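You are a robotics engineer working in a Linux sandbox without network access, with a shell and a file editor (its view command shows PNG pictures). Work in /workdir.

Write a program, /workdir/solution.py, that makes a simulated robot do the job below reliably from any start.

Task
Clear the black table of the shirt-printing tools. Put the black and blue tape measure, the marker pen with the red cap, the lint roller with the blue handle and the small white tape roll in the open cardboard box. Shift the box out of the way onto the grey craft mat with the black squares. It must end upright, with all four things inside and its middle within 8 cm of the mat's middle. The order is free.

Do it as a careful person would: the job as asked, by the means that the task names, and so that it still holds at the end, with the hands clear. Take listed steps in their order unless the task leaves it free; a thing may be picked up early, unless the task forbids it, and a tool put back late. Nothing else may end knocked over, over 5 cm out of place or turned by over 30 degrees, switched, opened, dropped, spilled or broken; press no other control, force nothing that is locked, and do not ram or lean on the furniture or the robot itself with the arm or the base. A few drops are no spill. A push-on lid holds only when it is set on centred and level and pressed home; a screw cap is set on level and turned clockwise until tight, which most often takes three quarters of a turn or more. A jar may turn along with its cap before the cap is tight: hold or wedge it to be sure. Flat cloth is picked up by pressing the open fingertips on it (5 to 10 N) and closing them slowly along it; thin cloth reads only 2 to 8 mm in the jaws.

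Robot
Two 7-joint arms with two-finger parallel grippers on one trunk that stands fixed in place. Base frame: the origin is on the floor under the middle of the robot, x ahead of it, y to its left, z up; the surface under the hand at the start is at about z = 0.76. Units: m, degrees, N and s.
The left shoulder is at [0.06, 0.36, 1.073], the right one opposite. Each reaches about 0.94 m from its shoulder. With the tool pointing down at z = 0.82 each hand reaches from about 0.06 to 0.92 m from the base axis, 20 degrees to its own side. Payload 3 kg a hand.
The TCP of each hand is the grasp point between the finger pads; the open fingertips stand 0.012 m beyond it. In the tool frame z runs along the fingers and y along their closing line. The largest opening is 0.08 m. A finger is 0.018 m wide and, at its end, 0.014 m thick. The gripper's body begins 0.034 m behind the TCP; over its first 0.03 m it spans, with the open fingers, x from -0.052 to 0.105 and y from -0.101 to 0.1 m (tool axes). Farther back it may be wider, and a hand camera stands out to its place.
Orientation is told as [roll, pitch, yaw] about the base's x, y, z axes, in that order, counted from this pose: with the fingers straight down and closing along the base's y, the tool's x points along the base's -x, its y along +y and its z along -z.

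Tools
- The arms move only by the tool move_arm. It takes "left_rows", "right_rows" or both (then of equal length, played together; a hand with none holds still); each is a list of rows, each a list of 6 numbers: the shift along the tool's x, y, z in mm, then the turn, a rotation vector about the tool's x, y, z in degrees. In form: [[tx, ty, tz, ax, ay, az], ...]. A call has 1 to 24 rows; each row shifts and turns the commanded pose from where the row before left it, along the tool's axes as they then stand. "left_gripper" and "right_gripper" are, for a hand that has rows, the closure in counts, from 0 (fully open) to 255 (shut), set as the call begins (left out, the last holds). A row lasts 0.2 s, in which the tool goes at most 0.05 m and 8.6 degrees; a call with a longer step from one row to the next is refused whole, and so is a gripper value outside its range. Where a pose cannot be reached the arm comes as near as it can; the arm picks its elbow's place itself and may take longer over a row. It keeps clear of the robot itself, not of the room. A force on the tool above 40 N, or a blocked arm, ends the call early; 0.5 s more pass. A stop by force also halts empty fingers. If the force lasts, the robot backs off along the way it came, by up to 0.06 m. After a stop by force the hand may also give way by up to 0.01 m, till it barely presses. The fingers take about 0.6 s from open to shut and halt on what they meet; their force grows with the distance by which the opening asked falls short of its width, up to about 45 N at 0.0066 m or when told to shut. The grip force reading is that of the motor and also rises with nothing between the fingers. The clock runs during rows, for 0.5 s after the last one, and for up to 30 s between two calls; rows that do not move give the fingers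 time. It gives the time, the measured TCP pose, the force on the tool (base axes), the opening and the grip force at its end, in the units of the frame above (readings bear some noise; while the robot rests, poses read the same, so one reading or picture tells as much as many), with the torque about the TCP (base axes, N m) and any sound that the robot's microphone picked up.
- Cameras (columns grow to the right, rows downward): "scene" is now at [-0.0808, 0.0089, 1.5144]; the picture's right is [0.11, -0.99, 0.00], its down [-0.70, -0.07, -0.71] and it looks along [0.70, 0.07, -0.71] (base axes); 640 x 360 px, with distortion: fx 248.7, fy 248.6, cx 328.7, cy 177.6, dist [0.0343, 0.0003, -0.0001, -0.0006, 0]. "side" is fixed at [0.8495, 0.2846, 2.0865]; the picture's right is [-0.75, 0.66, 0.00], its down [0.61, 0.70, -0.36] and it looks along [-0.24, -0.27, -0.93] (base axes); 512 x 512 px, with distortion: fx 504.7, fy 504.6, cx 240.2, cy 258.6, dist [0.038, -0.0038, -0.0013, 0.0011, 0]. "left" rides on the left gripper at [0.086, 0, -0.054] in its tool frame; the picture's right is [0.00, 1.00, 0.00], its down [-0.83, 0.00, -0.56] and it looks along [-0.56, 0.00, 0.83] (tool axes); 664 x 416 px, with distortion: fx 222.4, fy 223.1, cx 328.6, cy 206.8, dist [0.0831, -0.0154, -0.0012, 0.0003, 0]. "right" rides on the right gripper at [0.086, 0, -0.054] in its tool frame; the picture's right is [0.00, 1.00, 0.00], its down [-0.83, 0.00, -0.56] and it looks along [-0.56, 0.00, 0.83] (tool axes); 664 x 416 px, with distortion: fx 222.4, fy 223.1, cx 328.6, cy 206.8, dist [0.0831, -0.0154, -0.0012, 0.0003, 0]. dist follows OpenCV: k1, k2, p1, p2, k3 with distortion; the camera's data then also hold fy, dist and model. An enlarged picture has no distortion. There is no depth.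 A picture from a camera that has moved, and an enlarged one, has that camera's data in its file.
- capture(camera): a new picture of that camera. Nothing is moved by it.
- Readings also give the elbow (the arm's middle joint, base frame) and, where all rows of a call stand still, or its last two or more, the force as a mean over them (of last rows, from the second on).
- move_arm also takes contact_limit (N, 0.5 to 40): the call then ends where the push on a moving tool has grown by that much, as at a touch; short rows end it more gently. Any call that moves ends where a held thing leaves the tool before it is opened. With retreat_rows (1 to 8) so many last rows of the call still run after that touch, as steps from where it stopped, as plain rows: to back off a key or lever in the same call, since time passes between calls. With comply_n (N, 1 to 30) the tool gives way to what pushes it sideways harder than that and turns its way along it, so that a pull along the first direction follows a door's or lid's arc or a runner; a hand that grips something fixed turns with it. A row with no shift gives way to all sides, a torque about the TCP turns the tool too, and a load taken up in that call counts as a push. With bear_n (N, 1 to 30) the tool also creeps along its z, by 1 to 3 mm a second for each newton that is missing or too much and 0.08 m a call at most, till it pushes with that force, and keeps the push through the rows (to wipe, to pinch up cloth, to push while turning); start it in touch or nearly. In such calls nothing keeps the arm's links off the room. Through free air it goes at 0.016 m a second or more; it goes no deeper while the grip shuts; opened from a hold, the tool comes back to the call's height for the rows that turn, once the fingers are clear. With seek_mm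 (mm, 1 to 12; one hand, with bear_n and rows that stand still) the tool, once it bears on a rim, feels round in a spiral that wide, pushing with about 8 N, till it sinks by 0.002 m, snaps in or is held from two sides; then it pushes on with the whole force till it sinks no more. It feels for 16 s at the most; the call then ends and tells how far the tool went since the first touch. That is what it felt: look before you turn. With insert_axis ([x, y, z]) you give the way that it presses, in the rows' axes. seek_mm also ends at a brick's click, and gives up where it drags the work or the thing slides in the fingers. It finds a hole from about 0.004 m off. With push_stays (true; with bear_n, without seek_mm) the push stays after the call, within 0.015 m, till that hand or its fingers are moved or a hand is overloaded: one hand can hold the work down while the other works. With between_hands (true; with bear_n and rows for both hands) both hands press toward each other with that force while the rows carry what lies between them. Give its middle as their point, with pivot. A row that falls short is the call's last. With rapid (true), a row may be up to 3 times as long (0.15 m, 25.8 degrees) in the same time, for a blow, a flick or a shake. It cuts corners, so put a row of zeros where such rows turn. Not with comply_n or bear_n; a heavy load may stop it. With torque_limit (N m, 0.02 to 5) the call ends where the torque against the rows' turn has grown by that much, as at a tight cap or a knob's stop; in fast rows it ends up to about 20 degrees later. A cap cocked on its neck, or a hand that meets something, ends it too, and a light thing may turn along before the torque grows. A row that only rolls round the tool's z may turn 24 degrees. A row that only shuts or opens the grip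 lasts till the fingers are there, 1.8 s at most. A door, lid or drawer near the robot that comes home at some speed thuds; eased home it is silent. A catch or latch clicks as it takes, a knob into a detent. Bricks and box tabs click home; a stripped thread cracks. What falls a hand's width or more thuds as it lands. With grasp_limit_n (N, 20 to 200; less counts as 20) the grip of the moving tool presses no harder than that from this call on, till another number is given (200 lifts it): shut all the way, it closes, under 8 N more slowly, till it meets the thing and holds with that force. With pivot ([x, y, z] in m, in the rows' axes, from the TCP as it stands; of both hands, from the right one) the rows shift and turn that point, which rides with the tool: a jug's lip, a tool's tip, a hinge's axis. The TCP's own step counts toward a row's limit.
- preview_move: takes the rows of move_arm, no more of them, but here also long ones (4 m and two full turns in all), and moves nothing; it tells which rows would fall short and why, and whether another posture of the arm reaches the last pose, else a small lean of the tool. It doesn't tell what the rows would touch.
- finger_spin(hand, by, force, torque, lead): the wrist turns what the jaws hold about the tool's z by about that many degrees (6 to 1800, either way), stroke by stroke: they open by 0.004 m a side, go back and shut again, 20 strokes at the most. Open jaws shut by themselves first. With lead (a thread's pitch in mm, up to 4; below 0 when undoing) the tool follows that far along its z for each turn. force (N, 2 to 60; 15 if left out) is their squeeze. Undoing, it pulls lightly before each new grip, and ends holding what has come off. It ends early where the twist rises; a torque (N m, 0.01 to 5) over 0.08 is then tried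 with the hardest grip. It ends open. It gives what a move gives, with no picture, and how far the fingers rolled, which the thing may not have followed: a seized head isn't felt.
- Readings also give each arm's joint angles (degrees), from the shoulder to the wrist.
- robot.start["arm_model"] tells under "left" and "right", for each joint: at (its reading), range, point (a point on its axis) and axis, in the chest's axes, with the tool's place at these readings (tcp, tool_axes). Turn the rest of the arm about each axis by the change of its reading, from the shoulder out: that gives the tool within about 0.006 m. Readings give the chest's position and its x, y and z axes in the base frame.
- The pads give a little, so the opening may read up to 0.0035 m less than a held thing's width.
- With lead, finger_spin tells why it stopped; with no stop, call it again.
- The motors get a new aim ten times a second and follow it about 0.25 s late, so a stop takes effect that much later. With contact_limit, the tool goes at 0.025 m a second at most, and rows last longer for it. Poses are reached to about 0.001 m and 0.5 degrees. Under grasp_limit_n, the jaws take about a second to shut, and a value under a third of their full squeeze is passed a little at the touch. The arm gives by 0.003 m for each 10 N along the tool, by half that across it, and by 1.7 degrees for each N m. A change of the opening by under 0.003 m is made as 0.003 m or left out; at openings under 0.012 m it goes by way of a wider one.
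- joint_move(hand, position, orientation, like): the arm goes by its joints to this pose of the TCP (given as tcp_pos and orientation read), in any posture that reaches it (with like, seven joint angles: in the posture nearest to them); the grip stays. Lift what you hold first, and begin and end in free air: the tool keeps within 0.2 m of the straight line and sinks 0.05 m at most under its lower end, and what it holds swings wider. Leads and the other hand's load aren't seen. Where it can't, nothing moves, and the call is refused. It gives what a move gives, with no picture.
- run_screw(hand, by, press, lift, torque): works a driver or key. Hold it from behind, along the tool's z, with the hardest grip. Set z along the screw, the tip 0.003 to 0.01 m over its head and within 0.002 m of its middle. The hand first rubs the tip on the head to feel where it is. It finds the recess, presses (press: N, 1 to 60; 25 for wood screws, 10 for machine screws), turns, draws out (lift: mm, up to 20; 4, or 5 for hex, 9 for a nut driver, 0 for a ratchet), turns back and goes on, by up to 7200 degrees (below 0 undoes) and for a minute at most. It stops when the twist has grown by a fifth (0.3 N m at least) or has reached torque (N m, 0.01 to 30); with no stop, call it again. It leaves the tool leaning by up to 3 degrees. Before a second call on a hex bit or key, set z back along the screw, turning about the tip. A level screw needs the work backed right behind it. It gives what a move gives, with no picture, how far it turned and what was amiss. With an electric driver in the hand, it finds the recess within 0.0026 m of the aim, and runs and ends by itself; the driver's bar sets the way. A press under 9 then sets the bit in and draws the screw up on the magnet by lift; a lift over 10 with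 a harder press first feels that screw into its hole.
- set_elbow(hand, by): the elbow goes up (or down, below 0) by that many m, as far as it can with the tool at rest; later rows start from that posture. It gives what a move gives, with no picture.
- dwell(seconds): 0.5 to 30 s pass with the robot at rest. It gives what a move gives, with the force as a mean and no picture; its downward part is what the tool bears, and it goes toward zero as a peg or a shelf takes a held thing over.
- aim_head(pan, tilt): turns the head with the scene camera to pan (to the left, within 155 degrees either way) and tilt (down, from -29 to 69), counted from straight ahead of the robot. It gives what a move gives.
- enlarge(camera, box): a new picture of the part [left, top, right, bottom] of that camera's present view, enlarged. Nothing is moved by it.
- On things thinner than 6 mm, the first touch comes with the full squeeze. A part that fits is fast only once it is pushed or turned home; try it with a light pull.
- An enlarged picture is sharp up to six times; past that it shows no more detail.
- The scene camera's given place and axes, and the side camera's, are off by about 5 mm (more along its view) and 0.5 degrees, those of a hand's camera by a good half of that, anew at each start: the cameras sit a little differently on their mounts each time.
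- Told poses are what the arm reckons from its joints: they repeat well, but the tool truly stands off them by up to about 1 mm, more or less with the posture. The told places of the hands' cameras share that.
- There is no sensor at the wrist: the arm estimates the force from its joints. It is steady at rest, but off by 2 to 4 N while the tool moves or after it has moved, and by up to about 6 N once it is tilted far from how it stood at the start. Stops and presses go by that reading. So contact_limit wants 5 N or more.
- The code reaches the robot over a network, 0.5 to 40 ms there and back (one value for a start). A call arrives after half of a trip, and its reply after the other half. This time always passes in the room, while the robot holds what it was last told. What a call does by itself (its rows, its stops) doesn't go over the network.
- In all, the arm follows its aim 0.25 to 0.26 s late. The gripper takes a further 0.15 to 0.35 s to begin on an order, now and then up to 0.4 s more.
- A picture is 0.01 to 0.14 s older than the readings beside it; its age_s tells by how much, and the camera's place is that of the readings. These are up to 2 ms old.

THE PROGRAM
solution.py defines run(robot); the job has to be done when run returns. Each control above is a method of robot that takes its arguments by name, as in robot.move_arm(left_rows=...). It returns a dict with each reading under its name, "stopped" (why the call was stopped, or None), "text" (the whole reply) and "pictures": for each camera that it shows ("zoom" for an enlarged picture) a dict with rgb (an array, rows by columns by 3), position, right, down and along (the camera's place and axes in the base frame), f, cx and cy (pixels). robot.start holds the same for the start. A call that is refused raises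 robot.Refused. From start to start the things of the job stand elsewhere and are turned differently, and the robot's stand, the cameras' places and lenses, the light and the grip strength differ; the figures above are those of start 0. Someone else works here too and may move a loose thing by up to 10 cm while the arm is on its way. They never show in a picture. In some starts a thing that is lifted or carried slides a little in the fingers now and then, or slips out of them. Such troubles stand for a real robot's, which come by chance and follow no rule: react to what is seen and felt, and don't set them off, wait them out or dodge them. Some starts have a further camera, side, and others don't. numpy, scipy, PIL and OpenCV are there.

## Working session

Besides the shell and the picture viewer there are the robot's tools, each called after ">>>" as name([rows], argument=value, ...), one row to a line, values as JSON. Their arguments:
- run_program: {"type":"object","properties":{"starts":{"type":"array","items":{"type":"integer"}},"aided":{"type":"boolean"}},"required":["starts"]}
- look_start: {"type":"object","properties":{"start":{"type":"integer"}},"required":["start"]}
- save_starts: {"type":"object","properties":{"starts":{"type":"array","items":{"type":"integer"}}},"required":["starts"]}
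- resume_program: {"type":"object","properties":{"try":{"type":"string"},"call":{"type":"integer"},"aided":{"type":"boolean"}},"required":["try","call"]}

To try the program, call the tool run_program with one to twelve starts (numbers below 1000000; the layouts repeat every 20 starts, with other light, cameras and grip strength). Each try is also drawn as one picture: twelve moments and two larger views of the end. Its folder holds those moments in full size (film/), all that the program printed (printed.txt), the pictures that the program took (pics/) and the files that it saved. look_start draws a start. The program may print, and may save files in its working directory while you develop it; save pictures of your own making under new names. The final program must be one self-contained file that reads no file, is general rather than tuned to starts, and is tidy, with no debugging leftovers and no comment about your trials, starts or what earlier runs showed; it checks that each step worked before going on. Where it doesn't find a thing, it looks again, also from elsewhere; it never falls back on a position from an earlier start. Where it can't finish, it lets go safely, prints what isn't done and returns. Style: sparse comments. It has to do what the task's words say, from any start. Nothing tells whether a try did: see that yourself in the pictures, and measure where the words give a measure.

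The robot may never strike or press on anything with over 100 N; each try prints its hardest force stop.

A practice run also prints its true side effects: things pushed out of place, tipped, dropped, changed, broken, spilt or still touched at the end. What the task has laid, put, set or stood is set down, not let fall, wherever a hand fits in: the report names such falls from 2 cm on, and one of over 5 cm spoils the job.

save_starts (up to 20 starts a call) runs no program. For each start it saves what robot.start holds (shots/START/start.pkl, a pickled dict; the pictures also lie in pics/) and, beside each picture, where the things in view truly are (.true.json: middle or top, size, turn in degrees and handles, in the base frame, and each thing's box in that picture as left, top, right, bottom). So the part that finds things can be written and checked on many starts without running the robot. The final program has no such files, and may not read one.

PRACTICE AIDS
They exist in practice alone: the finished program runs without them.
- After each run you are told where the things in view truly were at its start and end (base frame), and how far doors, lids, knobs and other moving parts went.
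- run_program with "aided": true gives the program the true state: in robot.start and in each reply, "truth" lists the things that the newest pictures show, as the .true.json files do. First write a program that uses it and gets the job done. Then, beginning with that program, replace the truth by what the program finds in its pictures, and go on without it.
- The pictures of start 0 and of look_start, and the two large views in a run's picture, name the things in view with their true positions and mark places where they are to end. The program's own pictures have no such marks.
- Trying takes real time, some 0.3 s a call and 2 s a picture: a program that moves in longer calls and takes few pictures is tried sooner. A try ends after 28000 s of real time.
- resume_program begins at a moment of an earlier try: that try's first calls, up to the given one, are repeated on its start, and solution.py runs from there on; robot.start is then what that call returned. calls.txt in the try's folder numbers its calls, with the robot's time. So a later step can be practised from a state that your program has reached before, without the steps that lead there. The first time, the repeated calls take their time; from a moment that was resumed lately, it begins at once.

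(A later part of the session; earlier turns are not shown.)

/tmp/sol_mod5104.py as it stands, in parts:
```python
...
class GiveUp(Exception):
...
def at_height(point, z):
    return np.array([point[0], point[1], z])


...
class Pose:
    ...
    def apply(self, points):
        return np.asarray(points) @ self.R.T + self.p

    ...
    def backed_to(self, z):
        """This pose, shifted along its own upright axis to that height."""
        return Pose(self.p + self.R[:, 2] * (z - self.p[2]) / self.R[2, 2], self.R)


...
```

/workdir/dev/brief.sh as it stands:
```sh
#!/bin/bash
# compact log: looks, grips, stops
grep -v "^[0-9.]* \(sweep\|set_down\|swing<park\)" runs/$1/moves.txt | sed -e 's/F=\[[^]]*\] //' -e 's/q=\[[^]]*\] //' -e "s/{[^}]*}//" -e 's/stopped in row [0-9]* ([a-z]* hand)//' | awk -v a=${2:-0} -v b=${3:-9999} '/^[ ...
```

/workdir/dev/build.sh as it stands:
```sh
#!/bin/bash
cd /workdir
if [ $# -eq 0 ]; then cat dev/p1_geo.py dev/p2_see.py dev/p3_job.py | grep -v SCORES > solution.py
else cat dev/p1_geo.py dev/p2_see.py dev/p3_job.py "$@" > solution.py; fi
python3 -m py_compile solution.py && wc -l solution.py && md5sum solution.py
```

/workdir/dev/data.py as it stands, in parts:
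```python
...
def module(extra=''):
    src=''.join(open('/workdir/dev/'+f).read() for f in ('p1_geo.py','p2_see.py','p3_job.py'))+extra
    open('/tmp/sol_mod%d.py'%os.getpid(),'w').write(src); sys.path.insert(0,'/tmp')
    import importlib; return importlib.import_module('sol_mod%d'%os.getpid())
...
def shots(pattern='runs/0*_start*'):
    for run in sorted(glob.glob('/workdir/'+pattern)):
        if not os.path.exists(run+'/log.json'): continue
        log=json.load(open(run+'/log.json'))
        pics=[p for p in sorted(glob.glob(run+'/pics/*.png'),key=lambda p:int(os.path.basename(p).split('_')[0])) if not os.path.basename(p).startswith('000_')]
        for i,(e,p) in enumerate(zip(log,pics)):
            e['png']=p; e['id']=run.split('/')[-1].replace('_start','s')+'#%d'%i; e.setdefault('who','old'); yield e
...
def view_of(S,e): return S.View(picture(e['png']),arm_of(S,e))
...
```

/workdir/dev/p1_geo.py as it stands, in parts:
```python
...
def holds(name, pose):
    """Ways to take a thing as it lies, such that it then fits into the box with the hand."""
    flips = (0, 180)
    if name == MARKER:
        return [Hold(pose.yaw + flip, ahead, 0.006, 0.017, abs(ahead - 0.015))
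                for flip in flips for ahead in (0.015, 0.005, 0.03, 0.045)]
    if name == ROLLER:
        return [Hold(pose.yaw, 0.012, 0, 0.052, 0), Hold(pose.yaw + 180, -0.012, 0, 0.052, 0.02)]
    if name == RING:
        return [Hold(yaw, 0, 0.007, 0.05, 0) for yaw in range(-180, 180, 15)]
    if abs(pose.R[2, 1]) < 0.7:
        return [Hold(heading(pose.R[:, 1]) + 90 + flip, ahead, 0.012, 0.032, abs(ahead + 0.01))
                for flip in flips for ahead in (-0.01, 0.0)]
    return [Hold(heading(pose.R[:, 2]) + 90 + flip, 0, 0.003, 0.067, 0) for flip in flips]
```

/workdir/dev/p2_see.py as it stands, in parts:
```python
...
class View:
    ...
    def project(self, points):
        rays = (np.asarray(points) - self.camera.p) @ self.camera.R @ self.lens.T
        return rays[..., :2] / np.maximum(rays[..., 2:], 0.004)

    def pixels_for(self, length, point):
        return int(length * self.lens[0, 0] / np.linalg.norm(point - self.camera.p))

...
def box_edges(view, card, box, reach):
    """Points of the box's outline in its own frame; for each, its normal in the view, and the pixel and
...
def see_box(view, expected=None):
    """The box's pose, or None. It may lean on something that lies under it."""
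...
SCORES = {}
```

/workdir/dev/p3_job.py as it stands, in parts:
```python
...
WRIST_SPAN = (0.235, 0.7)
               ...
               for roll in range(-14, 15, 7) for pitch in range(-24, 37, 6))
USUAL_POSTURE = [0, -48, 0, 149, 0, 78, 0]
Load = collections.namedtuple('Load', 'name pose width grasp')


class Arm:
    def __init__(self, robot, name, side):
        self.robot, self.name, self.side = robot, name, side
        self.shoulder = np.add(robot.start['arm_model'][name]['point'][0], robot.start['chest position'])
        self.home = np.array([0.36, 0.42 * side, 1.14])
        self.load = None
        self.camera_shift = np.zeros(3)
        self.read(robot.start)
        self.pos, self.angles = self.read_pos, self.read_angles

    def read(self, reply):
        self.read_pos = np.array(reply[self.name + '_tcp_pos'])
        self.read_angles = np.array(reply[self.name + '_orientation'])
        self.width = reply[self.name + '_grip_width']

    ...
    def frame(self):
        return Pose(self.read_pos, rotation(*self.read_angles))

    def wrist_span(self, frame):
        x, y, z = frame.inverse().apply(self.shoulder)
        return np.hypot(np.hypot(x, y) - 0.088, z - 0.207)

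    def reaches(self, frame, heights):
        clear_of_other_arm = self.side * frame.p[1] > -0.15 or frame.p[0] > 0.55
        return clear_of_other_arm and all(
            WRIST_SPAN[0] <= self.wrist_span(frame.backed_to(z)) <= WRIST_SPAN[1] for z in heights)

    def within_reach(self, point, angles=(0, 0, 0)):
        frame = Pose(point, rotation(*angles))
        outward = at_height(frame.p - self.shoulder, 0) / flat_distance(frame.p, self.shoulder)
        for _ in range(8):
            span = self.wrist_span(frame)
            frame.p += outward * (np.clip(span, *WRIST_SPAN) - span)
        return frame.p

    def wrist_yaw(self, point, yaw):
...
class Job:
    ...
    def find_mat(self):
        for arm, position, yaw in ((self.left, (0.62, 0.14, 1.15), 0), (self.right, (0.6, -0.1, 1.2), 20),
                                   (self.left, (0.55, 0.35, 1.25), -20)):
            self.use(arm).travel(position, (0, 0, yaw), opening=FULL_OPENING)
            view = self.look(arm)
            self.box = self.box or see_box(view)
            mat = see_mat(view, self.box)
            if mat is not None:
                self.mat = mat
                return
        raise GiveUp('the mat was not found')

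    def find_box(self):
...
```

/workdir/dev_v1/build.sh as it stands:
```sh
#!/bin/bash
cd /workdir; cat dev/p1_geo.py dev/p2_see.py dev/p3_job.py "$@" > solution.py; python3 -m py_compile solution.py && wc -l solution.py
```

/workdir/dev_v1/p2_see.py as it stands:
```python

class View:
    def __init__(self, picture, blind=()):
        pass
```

View /workdir/pics/m.png

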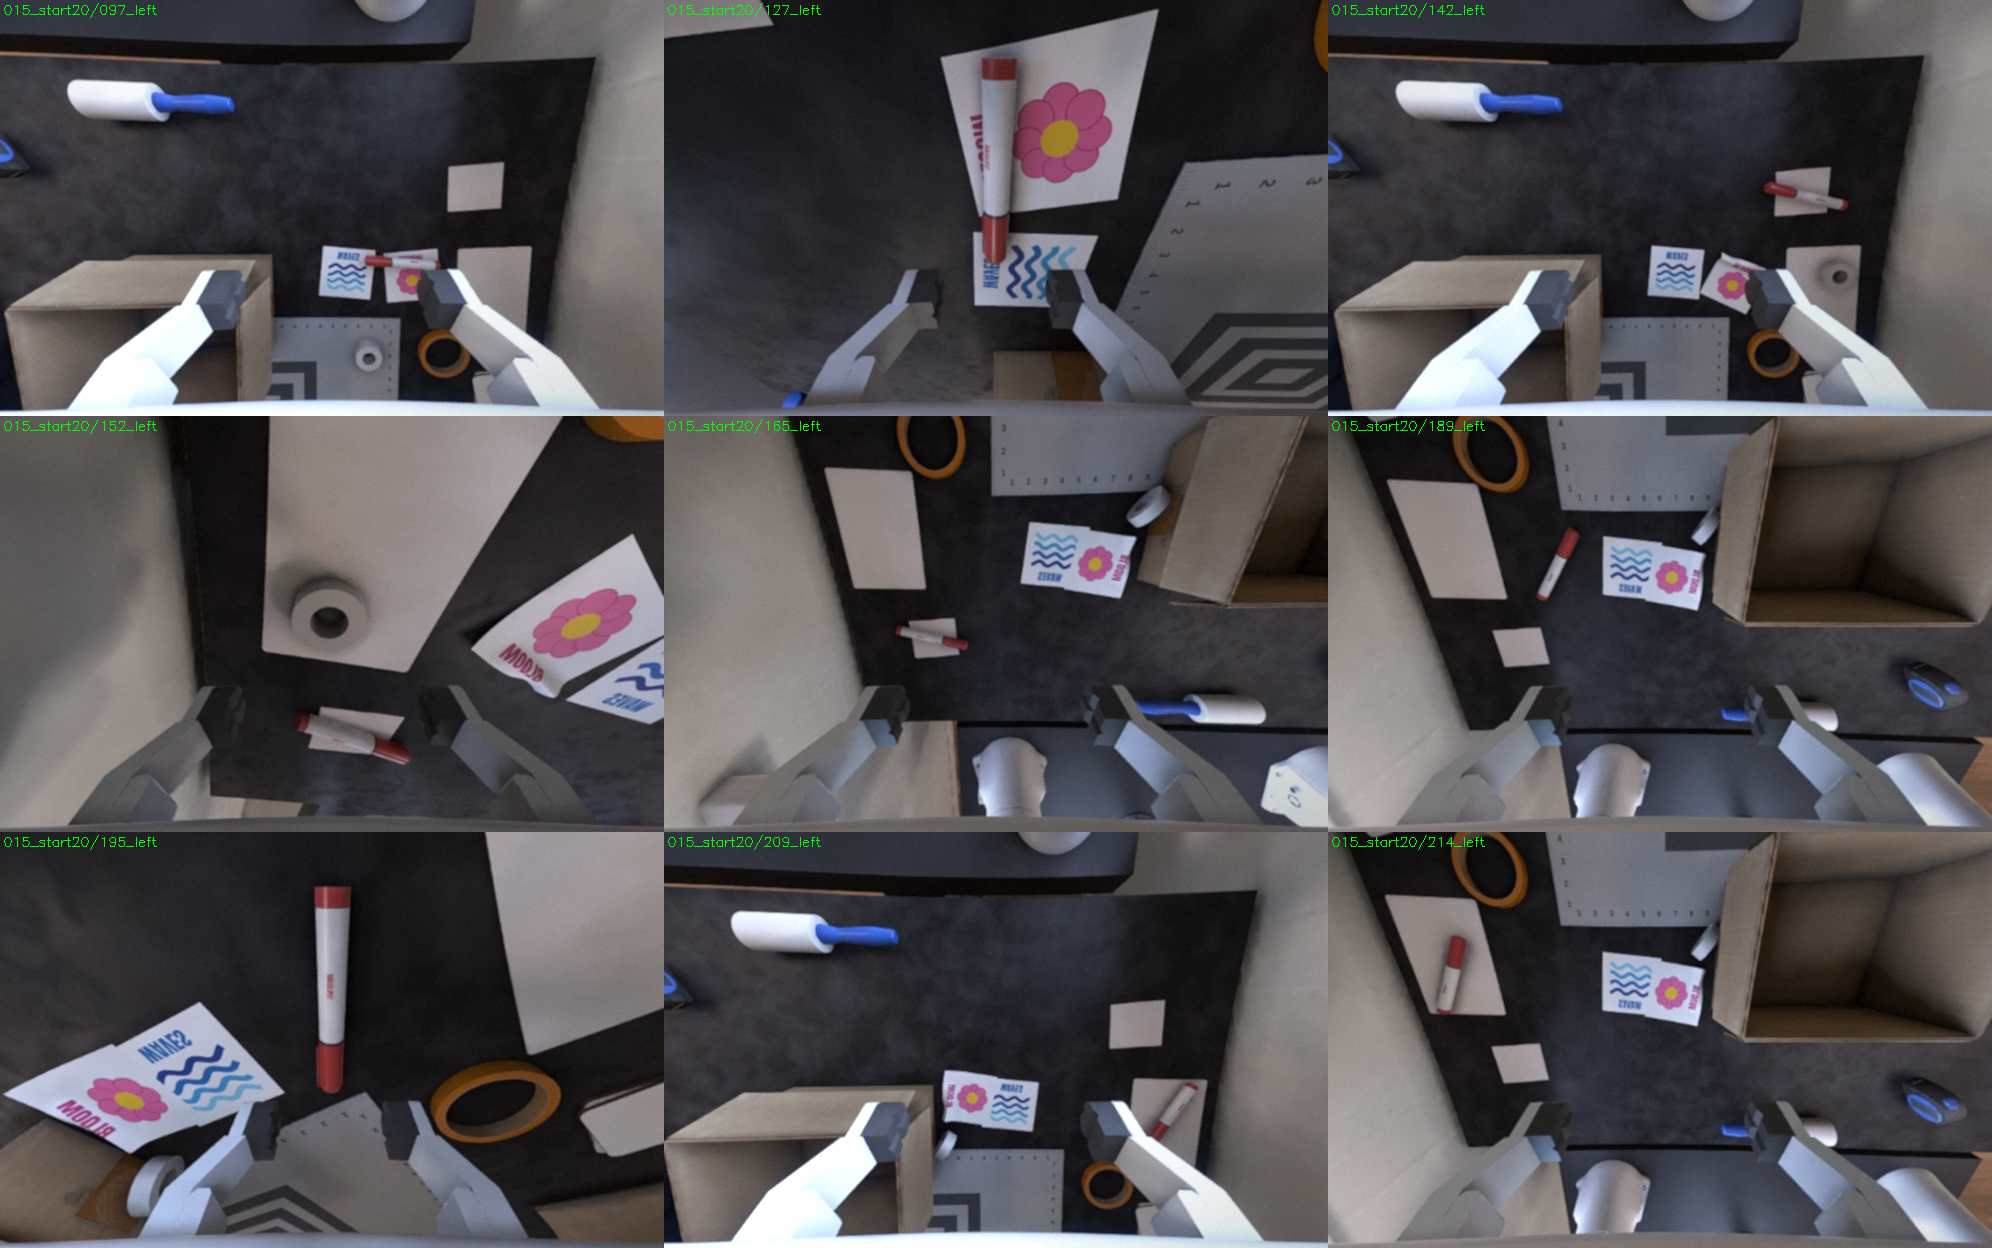

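```bash
cd /workdir; df -h . | tail -1; du -sh runs; grep -h "grip<pick" runs/015_*/moves.txt | awk '{print $7,$8,$9,$13}' | grep -E "w=0.01" | tr '\n' ';'; echo; bash dev/brief.sh 015_start20 180 190
python3 - <<'EOF'
p='dev/p3_job.py'; s=open(p).read()
def rep(a,b):
    global s
    assert s.count(a)==1,(s.count(a),a); s=s.replace(a,b)
rep('''USUAL_POSTURE = [0, -48, 0, 149, 0, 78, 0]
''','''USUAL_POSTURE = [0, -48, 0, 149, 0, 78, 0]
# The table ends at a wall to the left of the mat; higher up, a window sill juts out of it.
MAT_TO_WALL, SILL_DEPTH, SILL_Z = 0.6, 0.05, 0.93
''')
rep('''        self.camera_shift = np.zeros(3)
''','''        self.camera_shift = np.zeros(3)
        self.wall = np.inf
''')
rep('''    def reaches(self, frame, heights):
        clear_of_other_arm = self.side * frame.p[1] > -0.15 or frame.p[0] > 0.55
        return clear_of_other_arm and all(
            WRIST_SPAN[0] <= self.wrist_span(frame.backed_to(z)) <= WRIST_SPAN[1] for z in heights)
''','''    def past_wall(self, frame):
        """How far the hand or the wrist would go into the wall or its sill."""
        _, y, z = frame.apply(np.outer([0.034, 0.1, 0.25], [0, 0, 1])).T
        return max(np.max(y + [0.115, 0.115, 0.08] + SILL_DEPTH * (z > SILL_Z)) - self.wall, 0)

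    def reaches(self, frame, heights):
        clear_of_other_arm = self.side * frame.p[1] > -0.15 or frame.p[0] > 0.55
        return clear_of_other_arm and all(WRIST_SPAN[0] <= self.wrist_span(pose) <= WRIST_SPAN[1]
                                          and not self.past_wall(pose) for pose in map(frame.backed_to, heights))
''')
rep('''            frame.p += outward * (np.clip(span, *WRIST_SPAN) - span)
''','''            frame.p += outward * (np.clip(span, *WRIST_SPAN) - span)
            frame.p[1] -= self.past_wall(frame)
''')
rep('''                self.mat = mat
                return
        raise GiveUp('the mat was not found')''','''                self.mat = mat
                self.left.wall = min(self.left.wall, mat[1] + MAT_TO_WALL)
                return
        raise GiveUp('the mat was not found')''')
open(p,'w').write(s)
EOF
bash dev/build.sh dev/hook_log.py
```

```text
/dev/vda        252G  2.3G   79G   3% /
789M	runs
[0.357 0.1917 0.7757] w=0.017;[0.5192 0.3617 0.7763] w=0.0157;[0.5517 0.3228 0.7759] w=0.0158;[0.5318 0.4949 0.7783] w=0.0155;[0.3426 0.1406 0.7734] w=0.0156;[0.3786 0.4518 0.7761] w=0.0156;[0.7572 0.2931 0.7781] w=0.0156;[0.5618 0.3852 0.7774] w=0.0156;[0.3518 0.1681 0.7737] w=0.0166;[0.3093 0.1602 0.7748] w=0.0159;[0.5378 0.3814 0.7728] w=0.0161;[0.3674 0.178 0.7757] w=0.0167;[0.3685 0.4481 0.7776] w=0.0167;[0.376 0.4583 0.7768] w=0.0165;[0.7679 0.3259 0.7785] w=0.0156;[0.4156 0.2201 0.7744] w=0.0158;[0.6633 0.5118 0.7752] w=0.0158;[0.7132 0.3427 0.7766] w=0.0168;[0.6221 0.3649 0.7759] w=0.019;
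180.8 pick<lay left 6  [0.5376 0.3818 0.8429] [0.1, -0.3, -92.8] w=0.0471  
   look #24 sight_grasp<pick
181.6 pick<lay left 1  [0.5369 0.3809 0.8421] [0.0, -0.2, -92.9] w=0.0471  
185.1 pick<lay left 15  [0.5376 0.3802 0.7728] [0.1, -0.2, -92.9] w=0.0471  
186.5 grip<pick left 1  [0.5378 0.3814 0.7728] [-0.1, 0.1, -92.9] w=0.0161  
189.0 pick<lay left 10  [0.5375 0.3817 1.0079] [-0.3, 0.1, -92.9] w=0.0161  
1191 solution.py
90fca5fc5bd0bac29a2b6d2f78df242a  solution.py
```

```bash
cd /workdir; sed -i 's/return \[Hold(pose.yaw + flip, ahead, 0.006, 0.017/return [Hold(pose.yaw + flip, ahead, 0.007, 0.017/' dev/p1_geo.py; grep -n "0.007, 0.017" dev/p1_geo.py; bash dev/build.sh dev/hook_log.py
```

```text
182:        return [Hold(pose.yaw + flip, ahead, 0.007, 0.017, abs(ahead - 0.015))
1191 solution.py
28ab0bed64d34ecb95d855b413931e2b  solution.py
```

>>> run_program(starts=[40,41,42,43,44,45,46,47,48,49,50,51], aided=true)

```text
start 40: the program ran to its end; ended at 346 s after 173 calls; force stops 0; side effects: none; picture: runs/017_start40/film.png
truly, at the start (base frame, m): tape measure middle [0.348, -0.264, 0.793], turned 29.0 degrees; open cardboard box middle [0.49, 0.06, 0.849], turned -92.0 degrees; marker pen middle [0.358, 0.167, 0.768], turned -167.0 degrees; lint roller middle [0.268, 0.0, 0.786], turned -90.0 degrees; white tape roll middle [0.415, 0.264, 0.769], turned 135.0 degrees; craft mat middle [0.89, 0.09, 0.761], turned -90.0 degrees
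truly, at the end (base frame, m): tape measure middle [0.842, 0.074, 0.801], turned 179.0 degrees; open cardboard box middle [0.894, 0.089, 0.842], turned -90.0 degrees; marker pen middle [0.915, 0.015, 0.776], turned 179.0 degrees; lint roller middle [0.887, 0.128, 0.794], turned -45.0 degrees; white tape roll middle [0.935, 0.185, 0.777], turned 151.0 degrees; craft mat middle [0.89, 0.09, 0.761], turned -90.0 degrees; blank fabric patch middle [0.4, 0.52, 0.761], its own corners [[0.357, 0.562, 0.761], [0.363, 0.472, 0.761], [0.443, 0.478, 0.761], [0.437, 0.568, 0.761]], 100% lying open; flower transfer middle [0.57, 0.42, 0.76], its own corners [[0.515, 0.464, 0.76], [0.526, 0.365, 0.76], [0.625, 0.375, 0.76], [0.615, 0.475, 0.76]], 100% lying open; wave transfer middle [0.565, 0.295, 0.76], its own corners [[0.52, 0.349, 0.76], [0.511, 0.249, 0.76], [0.611, 0.241, 0.76], [0.619, 0.34, 0.76]], 100% lying open
truly, parts that move: sticky roll turns from 0 (shut) to 360 (open) degrees: 0 at the start, -0.1 to 0 on the way, -0.1 at the end
36.6 take_box<bring_box None [0.3996 0.0636 0.8954] 0.07 the force on the tool change 
97.5 lower_into_box<set_down white tape roll [0.6522 0.044  0.7835] 0.0491 the force on the tool change 
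134.4 pick<load_next marker pen [0.3785 0.1715 0.9352] 0.0 the held thing left the tool 
285.8 lower_into_box<set_down tape measure [0.5945 0.0049 0.815 ] 0.0321 the force on the tool change

start 41: the program ran to its end; ended at 328 s after 162 calls; force stops 0; side effects: none; picture: runs/017_start41/film.png
truly, at the start (base frame, m): tape measure middle [0.375, -0.245, 0.793], turned 14.0 degrees; open cardboard box middle [0.546, 0.159, 0.85], turned -88.0 degrees; marker pen middle [0.342, 0.496, 0.769], turned 148.0 degrees; lint roller middle [0.318, 0.1, 0.786], turned -90.0 degrees; white tape roll middle [0.445, 0.178, 0.769], turned 31.0 degrees; craft mat middle [0.94, 0.19, 0.761], turned -90.0 degrees
truly, at the end (base frame, m): tape measure middle [0.883, 0.174, 0.801], turned -180.0 degrees; open cardboard box middle [0.922, 0.189, 0.842], turned -90.0 degrees; marker pen middle [0.948, 0.116, 0.776], turned -179.0 degrees; lint roller middle [0.924, 0.225, 0.794], turned -46.0 degrees; white tape roll middle [0.987, 0.277, 0.777], turned 21.0 degrees; craft mat middle [0.94, 0.19, 0.761], turned -90.0 degrees; blank fabric patch middle [0.45, 0.62, 0.761], its own corners [[0.407, 0.662, 0.761], [0.413, 0.572, 0.761], [0.493, 0.578, 0.761], [0.487, 0.668, 0.761]], 100% lying open
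truly, parts that move: sticky roll turns from 0 (shut) to 360 (open) degrees: 0 at the start, -0.1 to 0 on the way, -0.1 at the end
look 0 find_mat<<module> BOX 0.5 [59.1 -0.8]
look 3 WRONG tape m 0.75* d28
152.2 lower_into_box<set_down marker pen [0.7165 0.0019 0.7829] 0.0162 the force on the tool change

start 42: the program ran to its end; ended at 341 s after 170 calls; force stops 0; side effects: none; picture: runs/017_start42/film.png
truly, at the start (base frame, m): tape measure middle [0.308, -0.414, 0.793], turned 176.0 degrees; open cardboard box middle [0.487, 0.008, 0.84], turned -90.0 degrees; marker pen middle [0.305, 0.142, 0.769], turned 87.0 degrees; lint roller middle [0.267, -0.05, 0.786], turned -90.0 degrees; white tape roll middle [0.268, 0.325, 0.769], turned 62.0 degrees; craft mat middle [0.89, 0.04, 0.761], turned -90.0 degrees
truly, at the end (base frame, m): tape measure middle [0.831, 0.035, 0.801], turned 2.0 degrees; open cardboard box middle [0.88, 0.05, 0.842], turned -90.0 degrees; marker pen middle [0.9, -0.058, 0.778], turned -179.0 degrees; lint roller middle [0.875, 0.087, 0.794], turned -46.0 degrees; white tape roll middle [0.935, 0.145, 0.777], turned 54.0 degrees; craft mat middle [0.89, 0.04, 0.761], turned -90.0 degrees; blank fabric patch middle [0.4, 0.47, 0.761], its own corners [[0.357, 0.512, 0.761], [0.363, 0.422, 0.761], [0.443, 0.428, 0.761], [0.437, 0.518, 0.761]], 100% lying open; flower transfer middle [0.57, 0.37, 0.76], its own corners [[0.515, 0.414, 0.76], [0.526, 0.315, 0.76], [0.625, 0.325, 0.76], [0.615, 0.425, 0.76]], 100% lying open
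truly, parts that move: sticky roll turns from 0 (shut) to 360 (open) degrees: 0 at the start, -0.1 to 0 on the way, -0.1 at the end
94.4 lower_into_box<set_down white tape roll [0.6518 0.0434 0.7947] 0.0493 the force on the tool change 
96.4 lower_into_box<set_down white tape roll [0.6514 0.0438 0.7885] 0.0493 the force on the tool change 
148.7 lower_into_box<set_down marker pen [0.6578 0.0028 0.786 ] 0.0157 the force on the tool change 
265.0 lower_into_box<set_down tape measure [0.5873 0.0047 0.8194] 0.032 the force on the tool change

start 43: the program ran to its end; ended at 327 s after 162 calls; force stops 0; side effects: none; picture: runs/017_start43/film.png
truly, at the start (base frame, m): tape measure middle [0.389, -0.259, 0.793], turned -19.0 degrees; open cardboard box middle [0.487, 0.108, 0.84], turned -90.0 degrees; marker pen middle [0.341, 0.153, 0.769], turned -63.0 degrees; lint roller middle [0.268, 0.05, 0.786], turned -90.0 degrees; white tape roll middle [0.382, 0.324, 0.769], turned 66.0 degrees; craft mat middle [0.89, 0.14, 0.761], turned -90.0 degrees
truly, at the end (base frame, m): tape measure middle [0.849, 0.121, 0.801], turned 179.0 degrees; open cardboard box middle [0.89, 0.135, 0.842], turned -90.0 degrees; marker pen middle [0.913, 0.061, 0.776], turned 2.0 degrees; lint roller middle [0.888, 0.169, 0.794], turned -47.0 degrees; white tape roll middle [0.946, 0.227, 0.777], turned 73.0 degrees; craft mat middle [0.89, 0.14, 0.761], turned -90.0 degrees; blank fabric patch middle [0.4, 0.57, 0.761], its own corners [[0.357, 0.612, 0.761], [0.363, 0.522, 0.761], [0.443, 0.528, 0.761], [0.437, 0.618, 0.761]], 100% lying open; flower transfer middle [0.57, 0.47, 0.76], its own corners [[0.515, 0.514, 0.76], [0.526, 0.415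, 0.76], [0.625, 0.426, 0.76], [0.614, 0.525, 0.76]], 100% lying open; wave transfer middle [0.565, 0.345, 0.76], its own corners [[0.52, 0.399, 0.76], [0.511, 0.3, 0.76], [0.61, 0.291, 0.76], [0.619, 0.39, 0.76]], 100% lying open
truly, parts that move: sticky roll turns from 0 (shut) to 360 (open) degrees: 0 at the start, 0 to 0 on the way, -0 at the end
265.8 lower_into_box<set_down tape measure [ 0.5899 -0.002   0.8133] 0.032 the force on the tool change

start 44: the program ran to its end; ended at 331 s after 165 calls; force stops 0; side effects: none; picture: runs/017_start44/film.png
truly, at the start (base frame, m): tape measure middle [0.392, -0.193, 0.793], turned 16.0 degrees; open cardboard box middle [0.487, 0.008, 0.84], turned -90.0 degrees; marker pen middle [0.356, 0.187, 0.769], turned -40.0 degrees; lint roller middle [0.267, -0.05, 0.786], turned -90.0 degrees; white tape roll middle [0.446, 0.298, 0.769], turned -152.0 degrees; craft mat middle [0.89, 0.04, 0.761], turned -90.0 degrees
truly, at the end (base frame, m): tape measure middle [0.83, 0.03, 0.801], turned -180.0 degrees; open cardboard box middle [0.874, 0.042, 0.842], turned -90.0 degrees; marker pen middle [0.895, -0.032, 0.776], turned 0.0 degrees; lint roller middle [0.877, 0.079, 0.794], turned -46.0 degrees; white tape roll middle [0.935, 0.133, 0.777], turned -158.0 degrees; craft mat middle [0.89, 0.04, 0.761], turned -90.0 degrees; blank fabric patch middle [0.4, 0.47, 0.761], its own corners [[0.357, 0.512, 0.761], [0.363, 0.422, 0.761], [0.443, 0.428, 0.761], [0.437, 0.518, 0.761]], 100% lying open; flower transfer middle [0.57, 0.37, 0.76], its own corners [[0.515, 0.414, 0.76], [0.526, 0.315, 0.76], [0.625, 0.325, 0.76], [0.615, 0.425, 0.76]], 100% lying open
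truly, parts that move: sticky roll turns from 0 (shut) to 360 (open) degrees: 0 at the start, -0.2 to 0 on the way, -0.2 at the end
look 0 find_mat<<module> BOX 0.18 [403.4 410.6]
96.7 lower_into_box<set_down white tape roll [0.641  0.0402 0.7834] 0.0488 the force on the tool change 
202.5 lower_into_box<set_down lint roller [0.6185 0.0432 0.792 ] 0.0506 the force on the tool change 
306.8 carry_box<bring_box None [0.777  0.0428 0.8952] 0.0152 the force on the tool change 
311.3 swing<look_over None [0.7798 0.0426 1.0258] 0.08  ['left hand out of reach, approached as far as the arm can: row 3 (row 3: the arm is stretched; short by 0.005 m and 4.0 degrees)']

start 45: the program ran to its end; ended at 332 s after 168 calls; force stops 0; side effects: none; picture: runs/017_start45/film.png
truly, at the start (base frame, m): tape measure middle [0.491, -0.034, 0.793], turned -145.0 degrees; open cardboard box middle [0.537, 0.158, 0.84], turned -90.0 degrees; marker pen middle [0.349, 0.398, 0.769], turned 1.0 degrees; lint roller middle [0.318, 0.1, 0.786], turned -90.0 degrees; white tape roll middle [0.322, 0.464, 0.769], turned -112.0 degrees; craft mat middle [0.94, 0.19, 0.761], turned -90.0 degrees
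truly, at the end (base frame, m): tape measure middle [0.89, 0.179, 0.801], turned 0.0 degrees; open cardboard box middle [0.926, 0.194, 0.842], turned -90.0 degrees; marker pen middle [0.947, 0.133, 0.777], turned 1.0 degrees; lint roller middle [0.922, 0.234, 0.794], turned -43.0 degrees; white tape roll middle [0.962, 0.291, 0.777], turned 5.0 degrees; craft mat middle [0.94, 0.19, 0.761], turned -90.0 degrees; blank fabric patch middle [0.45, 0.62, 0.761], its own corners [[0.407, 0.662, 0.761], [0.413, 0.572, 0.761], [0.493, 0.578, 0.761], [0.487, 0.668, 0.761]], 100% lying open
truly, parts that move: sticky roll turns from 0 (shut) to 360 (open) degrees: 0 at the start, -8.9 to 0 on the way, -8.9 at the end
102.8 lower_into_box<set_down white tape roll [0.7064 0.0416 0.7883] 0.049 the force on the tool change

start 46: the program ran to its end; ended at 730 s after 364 calls; force stops 0; side effects: none; picture: runs/017_start46/film.png
truly, at the start (base frame, m): tape measure middle [0.467, -0.299, 0.793], turned -134.0 degrees; open cardboard box middle [0.544, 0.112, 0.849], turned -89.0 degrees; marker pen middle [0.402, 0.115, 0.769], turned 30.0 degrees; lint roller middle [0.318, 0.05, 0.786], turned -90.0 degrees; white tape roll middle [0.384, 0.423, 0.769], turned -29.0 degrees; craft mat middle [0.94, 0.14, 0.761], turned -90.0 degrees
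truly, at the end (base frame, m): tape measure middle [0.875, 0.138, 0.801], turned 0.0 degrees; open cardboard box middle [0.912, 0.152, 0.842], turned -90.0 degrees; marker pen middle [0.915, 0.081, 0.776], turned -4.0 degrees; lint roller middle [0.907, 0.195, 0.794], turned -43.0 degrees; white tape roll middle [0.951, 0.25, 0.777], turned 137.0 degrees; craft mat middle [0.94, 0.14, 0.761], turned -90.0 degrees; blank fabric patch middle [0.45, 0.57, 0.761], its own corners [[0.407, 0.612, 0.761], [0.413, 0.522, 0.761], [0.493, 0.528, 0.761], [0.487, 0.618, 0.761]], 100% lying open
truly, parts that move: sticky roll turns from 0 (shut) to 360 (open) degrees: 0 at the start, -42.9 to 2.8 on the way, -42.9 at the end; heat press handle turns from 0 (shut) to 76 (open) degrees: -0 at the start, -0 to -0 on the way, -0 at the end
look 0 find_mat<<module> BOX 0.7 [52.2  1.3]
43.9 carry_box<bring_box None [0.5769 0.0201 0.9006] 0.0136 the force on the tool change 
80.7 swing<stow white tape roll [0.5272 0.3345 1.0311] 0.0 the held thing left the tool 
152.8 pick<load_next marker pen [0.3959 0.1136 0.8824] 0.0 the held thing left the tool 
look 18 stow<load_next BOX 0.0 [-449.9 -293.5]
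247.5 swing<stow lint roller [ 0.482  -0.0035  1.0373] 0.0 the held thing left the tool 
look 35 stow<load_next BOX 0.63 [0.5 0.4]
look 37 stow<load_next BOX 0.47 [ 0.9 -0.6]
look 39 stow<load_next BOX 0.63 [ 0.3 -0.3]
look 41 stow<load_next BOX 0.45 [ 0.9 -1.4]
look 43 stow<load_next BOX 0.63 [ 1.2 -1.2]
look 45 stow<load_next BOX 0.63 [ 0.3 -0.2]
look 47 stow<load_next BOX 0.63 [ 0.6 -1.4]
495.7 pick<load_next lint roller [0.5224 0.1035 0.8857] 0.0006 the held thing left the tool 
516.7 swing<stow lint roller [0.5716 0.0802 1.0236] 0.0136 the held thing left the tool 
702.0 carry_box<bring_box None [0.8151 0.1553 0.8976] 0.015 the force on the tool change

start 47: the program ran to its end; ended at 409 s after 210 calls; force stops 0; side effects: none; picture: runs/017_start47/film.png
truly, at the start (base frame, m): tape measure middle [0.381, -0.191, 0.793], turned -35.0 degrees; open cardboard box middle [0.537, 0.108, 0.84], turned -90.0 degrees; marker pen middle [0.416, 0.236, 0.769], turned 82.0 degrees; lint roller middle [0.318, 0.05, 0.786], turned -90.0 degrees; white tape roll middle [0.315, 0.229, 0.769], turned -4.0 degrees; craft mat middle [0.94, 0.14, 0.761], turned -90.0 degrees
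truly, at the end (base frame, m): tape measure middle [0.861, 0.082, 0.784], turned 173.0 degrees; open cardboard box middle [0.912, 0.143, 0.842], turned -90.0 degrees; marker pen middle [0.898, 0.146, 0.778], turned -17.0 degrees; lint roller middle [0.912, 0.171, 0.811], turned 132.0 degrees; white tape roll middle [0.94, 0.169, 0.777], turned 23.0 degrees; craft mat middle [0.94, 0.14, 0.761], turned -90.0 degrees; blank fabric patch middle [0.45, 0.57, 0.761], its own corners [[0.407, 0.612, 0.761], [0.413, 0.522, 0.761], [0.493, 0.528, 0.761], [0.487, 0.618, 0.761]], 100% lying open
truly, parts that move: sticky roll turns from 0 (shut) to 360 (open) degrees: 0 at the start, 0 to 1.3 on the way, 1.3 at the end
look 0 find_mat<<module> BOX 0.43 [72.  -1.3]
44.4 carry_box<bring_box None [0.5456 0.0421 0.9113] 0.0112 the force on the tool change 
112.9 lower_into_box<set_down white tape roll [0.7052 0.0438 0.8447] 0.0396 the held thing left the tool 
119.5 lower_into_box<set_down white tape roll [0.706  0.0435 0.799 ] 0.0 the force on the tool change 
190.6 swing<stow lint roller [0.525  0.     1.0428] 0.0053 the held thing left the tool 
288.9 lower_into_box<set_down lint roller [ 0.7199 -0.0276  0.8128] 0.0508 the force on the tool change 
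290.3 lower_into_box<set_down lint roller [ 0.7197 -0.0274  0.8128] 0.0508 the force on the tool change 
334.4 lower_into_box<set_down tape measure [ 0.6876 -0.0764  0.8295] 0.032 the force on the tool change 
335.7 lower_into_box<set_down tape measure [ 0.6879 -0.0772  0.8294] 0.032 the force on the tool change

start 48: the program ran to its end; ended at 328 s after 163 calls; force stops 0; side effects: none; picture: runs/017_start48/film.png
truly, at the start (base frame, m): tape measure middle [0.32, -0.139, 0.793], turned -53.0 degrees; open cardboard box middle [0.537, 0.158, 0.84], turned -90.0 degrees; marker pen middle [0.381, 0.28, 0.769], turned 100.0 degrees; lint roller middle [0.318, 0.1, 0.786], turned -90.0 degrees; white tape roll middle [0.353, 0.402, 0.769], turned 97.0 degrees; craft mat middle [0.94, 0.19, 0.761], turned -90.0 degrees; sticky roll middle [0.318, 0.046, 0.786], turned to 0.0 degrees (shut 0.0, open 360.0)
truly, at the end (base frame, m): tape measure middle [0.878, 0.178, 0.801], turned -180.0 degrees; open cardboard box middle [0.924, 0.192, 0.842], turned -90.0 degrees; marker pen middle [0.943, 0.118, 0.776], turned 179.0 degrees; lint roller middle [0.917, 0.23, 0.794], turned -46.0 degrees; white tape roll middle [0.979, 0.284, 0.777], turned 99.0 degrees; craft mat middle [0.94, 0.19, 0.761], turned -90.0 degrees; blank fabric patch middle [0.45, 0.62, 0.761], its own corners [[0.407, 0.662, 0.761], [0.413, 0.572, 0.761], [0.493, 0.578, 0.761], [0.487, 0.668, 0.761]], 100% lying open
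truly, parts that move: sticky roll turns from 0 (shut) to 360 (open) degrees: 0 at the start, 0 to 0 on the way, -0 at the end
97.1 lower_into_box<set_down white tape roll [0.6929 0.0476 0.7874] 0.0483 the force on the tool change 
200.2 lower_into_box<set_down lint roller [0.6667 0.0538 0.7936] 0.0508 the force on the tool change

start 49: the program ran to its end; ended at 327 s after 162 calls; force stops 0; side effects: none; picture: runs/017_start49/film.png
truly, at the start (base frame, m): tape measure middle [0.395, -0.151, 0.793], turned -177.0 degrees; open cardboard box middle [0.535, 0.16, 0.849], turned -91.0 degrees; marker pen middle [0.439, 0.281, 0.77], turned 19.0 degrees; lint roller middle [0.318, 0.1, 0.786], turned -90.0 degrees; white tape roll middle [0.345, 0.53, 0.769], turned -119.0 degrees; craft mat middle [0.94, 0.19, 0.761], turned -90.0 degrees
truly, at the end (base frame, m): tape measure middle [0.885, 0.18, 0.801], turned 0.0 degrees; open cardboard box middle [0.926, 0.194, 0.842], turned -90.0 degrees; marker pen middle [0.946, 0.121, 0.776], turned 0.0 degrees; lint roller middle [0.925, 0.235, 0.794], turned -45.0 degrees; white tape roll middle [0.973, 0.291, 0.777], turned -111.0 degrees; craft mat middle [0.94, 0.19, 0.761], turned -90.0 degrees; blank fabric patch middle [0.45, 0.62, 0.761], its own corners [[0.407, 0.662, 0.761], [0.413, 0.572, 0.761], [0.493, 0.578, 0.761], [0.487, 0.668, 0.761]], 100% lying open
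truly, parts that move: sticky roll turns from 0 (shut) to 360 (open) degrees: 0 at the start, -7.1 to 0 on the way, -7.1 at the end
look 0 find_mat<<module> BOX 0.7 [58.6 -3.5]

start 50: the program ran to its end; ended at 344 s after 171 calls; force stops 0; side effects: none; picture: runs/017_start50/film.png
truly, at the start (base frame, m): tape measure middle [0.361, -0.338, 0.793], turned -72.0 degrees; open cardboard box middle [0.537, 0.108, 0.84], turned -90.0 degrees; marker pen middle [0.292, 0.492, 0.769], turned 81.0 degrees; lint roller middle [0.318, 0.05, 0.786], turned -90.0 degrees; white tape roll middle [0.432, 0.265, 0.769], turned 35.0 degrees; craft mat middle [0.94, 0.14, 0.761], turned -90.0 degrees
truly, at the end (base frame, m): tape measure middle [0.886, 0.134, 0.801], turned -15.0 degrees; open cardboard box middle [0.914, 0.151, 0.842], turned -90.0 degrees; marker pen middle [0.938, 0.078, 0.776], turned 3.0 degrees; lint roller middle [0.915, 0.19, 0.794], turned -47.0 degrees; white tape roll middle [0.967, 0.25, 0.777], turned 24.0 degrees; craft mat middle [0.94, 0.14, 0.761], turned -90.0 degrees; blank fabric patch middle [0.45, 0.57, 0.761], its own corners [[0.407, 0.612, 0.761], [0.413, 0.522, 0.761], [0.493, 0.528, 0.761], [0.487, 0.618, 0.761]], 100% lying open
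truly, parts that move: sticky roll turns from 0 (shut) to 360 (open) degrees: 0 at the start, -0.2 to 0 on the way, -0.2 at the end
264.9 lower_into_box<set_down tape measure [0.6413 0.0033 0.848 ] 0.0319 the force on the tool change 
266.2 lower_into_box<set_down tape measure [0.6405 0.0031 0.8473] 0.0319 the force on the tool change 
282.1 lower_into_box<set_down tape measure [0.6406 0.0035 0.8206] 0.0319 the force on the tool change 
283.4 lower_into_box<set_down tape measure [0.6407 0.0034 0.8205] 0.0319 the force on the tool change

start 51: the program ran to its end; ended at 358 s after 182 calls; force stops 0; side effects: none; picture: runs/017_start51/film.png
truly, at the start (base frame, m): tape measure middle [0.333, -0.283, 0.793], turned 121.0 degrees; open cardboard box middle [0.485, 0.104, 0.849], turned -90.0 degrees; marker pen middle [0.344, 0.459, 0.769], turned 3.0 degrees; lint roller middle [0.268, 0.05, 0.786], turned -90.0 degrees; white tape roll middle [0.43, 0.243, 0.769], turned 122.0 degrees; craft mat middle [0.89, 0.14, 0.761], turned -90.0 degrees
truly, at the end (base frame, m): tape measure middle [0.842, 0.121, 0.801], turned 2.0 degrees; open cardboard box middle [0.892, 0.135, 0.842], turned -90.0 degrees; marker pen middle [0.914, 0.065, 0.776], turned 0.0 degrees; lint roller middle [0.887, 0.172, 0.794], turned -46.0 degrees; white tape roll middle [0.948, 0.229, 0.777], turned 126.0 degrees; craft mat middle [0.89, 0.14, 0.761], turned -90.0 degrees; blank fabric patch middle [0.4, 0.57, 0.761], its own corners [[0.357, 0.612, 0.761], [0.363, 0.522, 0.761], [0.443, 0.528, 0.761], [0.437, 0.618, 0.761]], 100% lying open; flower transfer middle [0.57, 0.47, 0.76], its own corners [[0.515, 0.514, 0.76], [0.526, 0.415,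 0.76], [0.625, 0.426, 0.76], [0.614, 0.525, 0.76]], 100% lying open; wave transfer middle [0.565, 0.345, 0.76], its own corners [[0.52, 0.399, 0.76], [0.511, 0.3, 0.76], [0.61, 0.291, 0.76], [0.619, 0.39, 0.76]], 100% lying open
truly, parts that move: sticky roll turns from 0 (shut) to 360 (open) degrees: 0 at the start, -0.2 to 0 on the way, -0.2 at the end; heat press handle turns from 0 (shut) to 76 (open) degrees: -0 at the start, -0 to -0 on the way, -0 at the end
278.6 lower_into_box<set_down tape measure [0.5914 0.0027 0.8197] 0.0321 the force on the tool change
```

```bash
cd /workdir; bash dev/brief.sh 017_start46 235 345 | cut -c1-118; bash dev/brief.sh 017_start46 440 500 | cut -c1-118; python3 - <<'EOF'
import sys; sys.path.insert(0,'dev')
from data import *
S=module(); L=list(shots('runs/017_start46')); ims=[]
for i in (35,37,10,50):
    e=L[i]; v=view_of(S,e); prior=S.Pose(e['box'][0],np.array(e['box'][1])); S.see_box(v,prior); card,B=S.SCORES['card']
    im=np.clip(v.rgb,0,255).astype('uint8')[:,:,::-1].copy(); im[~v.clear]//=2
    pts,nor,aims,steps=S.box_edges(v,card,B,v.pixels_for(0.005,S.at_height(B.p,S.RIM))+2)
    for p,a,s in zip(v.project(B.apply(pts)),aims,steps):
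        cv2.circle(im,tuple(int(x) for x in p),2,(0,255,0) if s>.3 and np.linalg.norm(p-a)<2.5 else (0,0,255),-1)
    cv2.putText(im,f"{i} {e['who']} {S.SCORES['box'][0]:.2f}",(5,15),0,.5,(0,255,255)); ims.append(im)
cv2.imwrite('pics/m.png',np.vstack([np.hstack(ims[:2]),np.hstack(ims[2:])]))
EOF
```

```text
237.8 pick<load_next left 1  [0.3154 0.0344 0.8533] [0.1, 0.1, -90.1] w=0.0796  
241.3 pick<load_next left 15  [0.3156 0.0339 0.7833] [0.1, 0.1, -90.1] w=0.0796  
242.9 grip<pick left 1  [0.3156 0.0338 0.7834] [0.1, 0.1, -90.1] w=0.0508  
245.5 pick<load_next left 9  [0.3152 0.0344 1.0076] [0.1, 0.0, -90.3] w=0.0508  
247.5 swing<stow left 11  [ 0.482  -0.0035  1.0373] [-0.1, -0.1, -69.6] w=0.0 : the held thing left the tool; the comm
248.7 swing<stow left 1  [ 0.4812 -0.0031  1.0698] [-0.1, 0.0, -69.6] w=0.08  
   look #27 stow<load_next
      box 0.99 [ 2.5 -0.5] yaw -0.4 tilt 0.0 true (-91.0, 1)
      white  0.90* d8 | marker 0.48 d89 | lint r 0.00 d-1 | tape m 1.02* d7
252.7 swing<look_over left 10  [0.5369 0.0211 1.0844] [-0.1, 24.9, 0.2] w=0.08  
   look #28 look_over<search
      white  0.98* d8 | marker 0.88* d8 | lint r 0.93* d4 | tape m 1.02* d4
257.7 swing<take_box left 13  [0.586  0.0215 1.0103] [0.1, 0.0, -90.4] w=0.07  
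258.6 take_box<bring_box left 2  [0.5856 0.0217 0.9504] [0.1, 0.0, -90.2] w=0.07  
   look #29 take_box<bring_box
      box 0.95 [-4.5  9.6] yaw -0.6 tilt 0.0 true (-91.0, 1)
262.4 take_box<bring_box left 15  [0.5854 0.021  0.8934] [0.1, 0.0, -90.2] w=0.07  
263.9 grip<take_box left 1  [0.5854 0.021  0.8933] [0.1, 0.0, -90.3] w=0.0154  
265.2 carry_box<bring_box left 4  [0.5859 0.022  0.9293] [-0.2, 0.0, -90.2] w=0.0154  
266.3 carry_box<bring_box left 3  [ 0.5999 -0.0189  0.9288] [-0.2, 0.0, -90.2] w=0.0154  
267.4 carry_box<bring_box left 3  [ 0.6169 -0.0592  0.9291] [-0.2, 0.0, -90.2] w=0.0154  
270.3 carry_box<bring_box left 12  [ 0.6167 -0.0595  0.8944] [-0.2, 0.0, -90.2] w=0.0154  
271.6 grip<bring_box left 1  [ 0.6169 -0.0595  0.8946] [0.2, 0.0, -89.7] w=0.0697  
273.0 swing<look_over left 4  [ 0.6173 -0.059   1.01  ] [0.1, 0.0, -89.7] w=0.0697  
276.2 swing<look_over left 13  [ 0.6456 -0.0588  1.0971] [0.1, 14.2, -179.9] w=0.0798  
   look #30 look_over<find_box
      box 1.00 [-2.  -0.3] yaw -0.2 tilt 0.0 true (-90.0, 0)
286.2 swing<adjust_camera right 16  [ 0.7402 -0.0573  1.069 ] [-0.3, -0.1, 0.1] w=0.08  
   look #31 adjust_camera<pick
      box 0.96 [0.  2.1] yaw -0.2 tilt 0.0 true (-90.0, 0)
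291.8 swing<adjust_camera right 24  [ 0.6866 -0.0572  1.0687] [0.3, 0.1, -179.8] w=0.08  
   look #32 adjust_camera<pick
      box 0.97 [ 2.6 -1.5] yaw -0.4 tilt 0.0 true (-90.0, 0)
294.6 swing<pick right 10  [0.4523 0.0734 1.0085] [-0.3, 0.5, 109.8] w=0.08  
   look #33 sight_grasp<pick
      white  0.44 d290 | marker 0.00 d-1 | lint r 1.03* d2 | tape m 0.00 d-1
297.2 swing<pick right 2  [0.5257 0.1006 1.0086] [0.2, 0.0, 109.3] w=0.08  
298.9 pick<load_next right 6  [0.5261 0.1001 0.8538] [0.0, 0.0, 109.3] w=0.08  
   look #34 sight_grasp<pick
      white  0.00 d-1 | marker 0.00 d-1 | lint r 0.90* d4 | tape m 0.00 d-1
301.9 pick<load_next right 1  [0.5259 0.1014 0.8545] [0.0, 0.0, 109.3] w=0.08  
305.4 pick<load_next right 15  [0.5265 0.1018 0.7839] [0.0, 0.0, 109.3] w=0.08  
307.4 grip<pick right 1  [0.5265 0.1018 0.7835] [0.0, 0.0, 109.3] w=0.0508  
309.7 pick<load_next right 9  [0.5261 0.1015 1.0072] [0.1, -0.1, 109.3] w=0.0508  
314.4 swing<stow right 21  [ 0.7159 -0.0546  1.0691] [0.0, -0.3, -46.5] w=0.0508  
   look #35 stow<load_next
      box 0.63 [0.5 0.4] yaw 0.0 tilt 0.0 true (-90.0, 0)
323.8 swing<look_over left 24  [ 0.6475 -0.0285  1.0988] [-0.3, 13.5, -172.8] w=0.0798  
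324.5 swing<look_over left 1  [ 0.6476 -0.0573  1.0975] [-0.1, 14.1, 179.9] w=0.0798  
   look #36 look_over<find_box
      box 1.00 [-2.1 -1.3] yaw -0.1 tilt 0.0 true (-90.0, 0)
334.6 swing<stow right 16  [ 0.7114 -0.0555  1.0692] [-0.1, -0.1, -46.3] w=0.0509  
   look #37 stow<load_next
      box 0.47 [ 0.9 -0.6] yaw -0.2 tilt 0.0 true (-90.0, 0)
344.7 swing<look_over left 24  [ 0.6446 -0.03    1.0989] [0.0, 13.6, -172.8] w=0.0798  
441.2 swing<stow right 16  [ 0.7122 -0.0545  1.0699] [-0.2, -0.3, -46.5] w=0.0509  
   look #47 stow<load_next
      box 0.63 [ 0.6 -1.4] yaw -0.3 tilt 0.0 true (-90.0, 0)
451.2 swing<look_over left 24  [ 0.6439 -0.0289  1.0982] [0.2, 13.5, -172.8] w=0.0798  
452.1 swing<look_over left 1  [ 0.6438 -0.0574  1.0969] [0.1, 14.0, 180.0] w=0.0798  
   look #48 look_over<find_box
      box 1.00 [-1.5 -0.6] yaw -0.1 tilt 0.0 true (-90.0, 0)
465.0 swing<put_back right 19  [0.5253 0.1008 1.0092] [0.2, 0.1, 109.3] w=0.0507  
471.0 put_back<stow right 24  [0.5244 0.1015 0.8898] [0.1, 0.1, 109.3] w=0.0507  
475.8 put_back<stow right 21  [0.5252 0.1011 0.7854] [0.2, 0.0, 109.3] w=0.0507  
476.9 grip<put_back right 1  [0.5253 0.1011 0.7854] [0.1, 0.0, 109.8] w=0.0798  
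479.0 swing<stow right 8  [0.5247 0.1019 1.0089] [0.2, 0.1, 109.8] w=0.0798  
479.9 swing<stow right 2  [0.5245 0.1019 1.0698] [0.1, 0.0, 109.8] w=0.0798  
   look #49 stow<load_next
      box 0.91 [0.6 0.3] yaw 0.1 tilt 0.0 true (-90.0, 0)
      white  0.00 d-1 | marker 0.00 d-1 | lint r 0.88* d2 | tape m 0.00 d-1
482.2 swing<pick right 3  [0.4461 0.0763 1.0083] [-0.1, 0.0, 108.6] w=0.0798  
   look #50 sight_grasp<pick
      white  0.45 d293 | marker 0.00 d-1 | lint r 1.03* d2 | tape m 0.00 d-1
484.9 swing<pick right 3  [0.5216 0.1029 1.0089] [0.1, 0.1, 109.4] w=0.0798  
486.6 pick<load_next right 6  [0.5225 0.1019 0.855 ] [-0.2, 0.2, 109.6] w=0.0798  
   look #51 sight_grasp<pick
      white  0.00 d-1 | marker 0.00 d-1 | lint r 0.92* d4 | tape m 0.00 d-1
489.2 pick<load_next right 1  [0.5227 0.1044 0.8551] [-0.2, 0.2, 109.6] w=0.0798  
492.8 pick<load_next right 15  [0.5225 0.1039 0.7843] [-0.2, 0.2, 109.6] w=0.0798  
494.4 grip<pick right 1  [0.5223 0.1039 0.7843] [-0.2, 0.2, 109.7] w=0.0508  
495.7 pick<load_next right 9  [0.5224 0.1035 0.8857] [-0.3, 0.1, 109.6] w=0.0006 : the held thing left the tool; the c
497.2 swing<stow right 5  [0.5216 0.1034 1.0105] [-0.3, 0.1, 109.6] w=0.0  
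498.1 swing<stow right 2  [0.5222 0.1035 1.0705] [0.2, -0.1, 109.6] w=0.0796  
   look #52 stow<load_next
      box 0.82 [0.7 0.3] yaw 0.0 tilt 0.0 true (-90.0, 0)
      white  0.30 d162 | marker 0.00 d-1 | lint r 0.90* d2 | tape m 0.00 d-1
```

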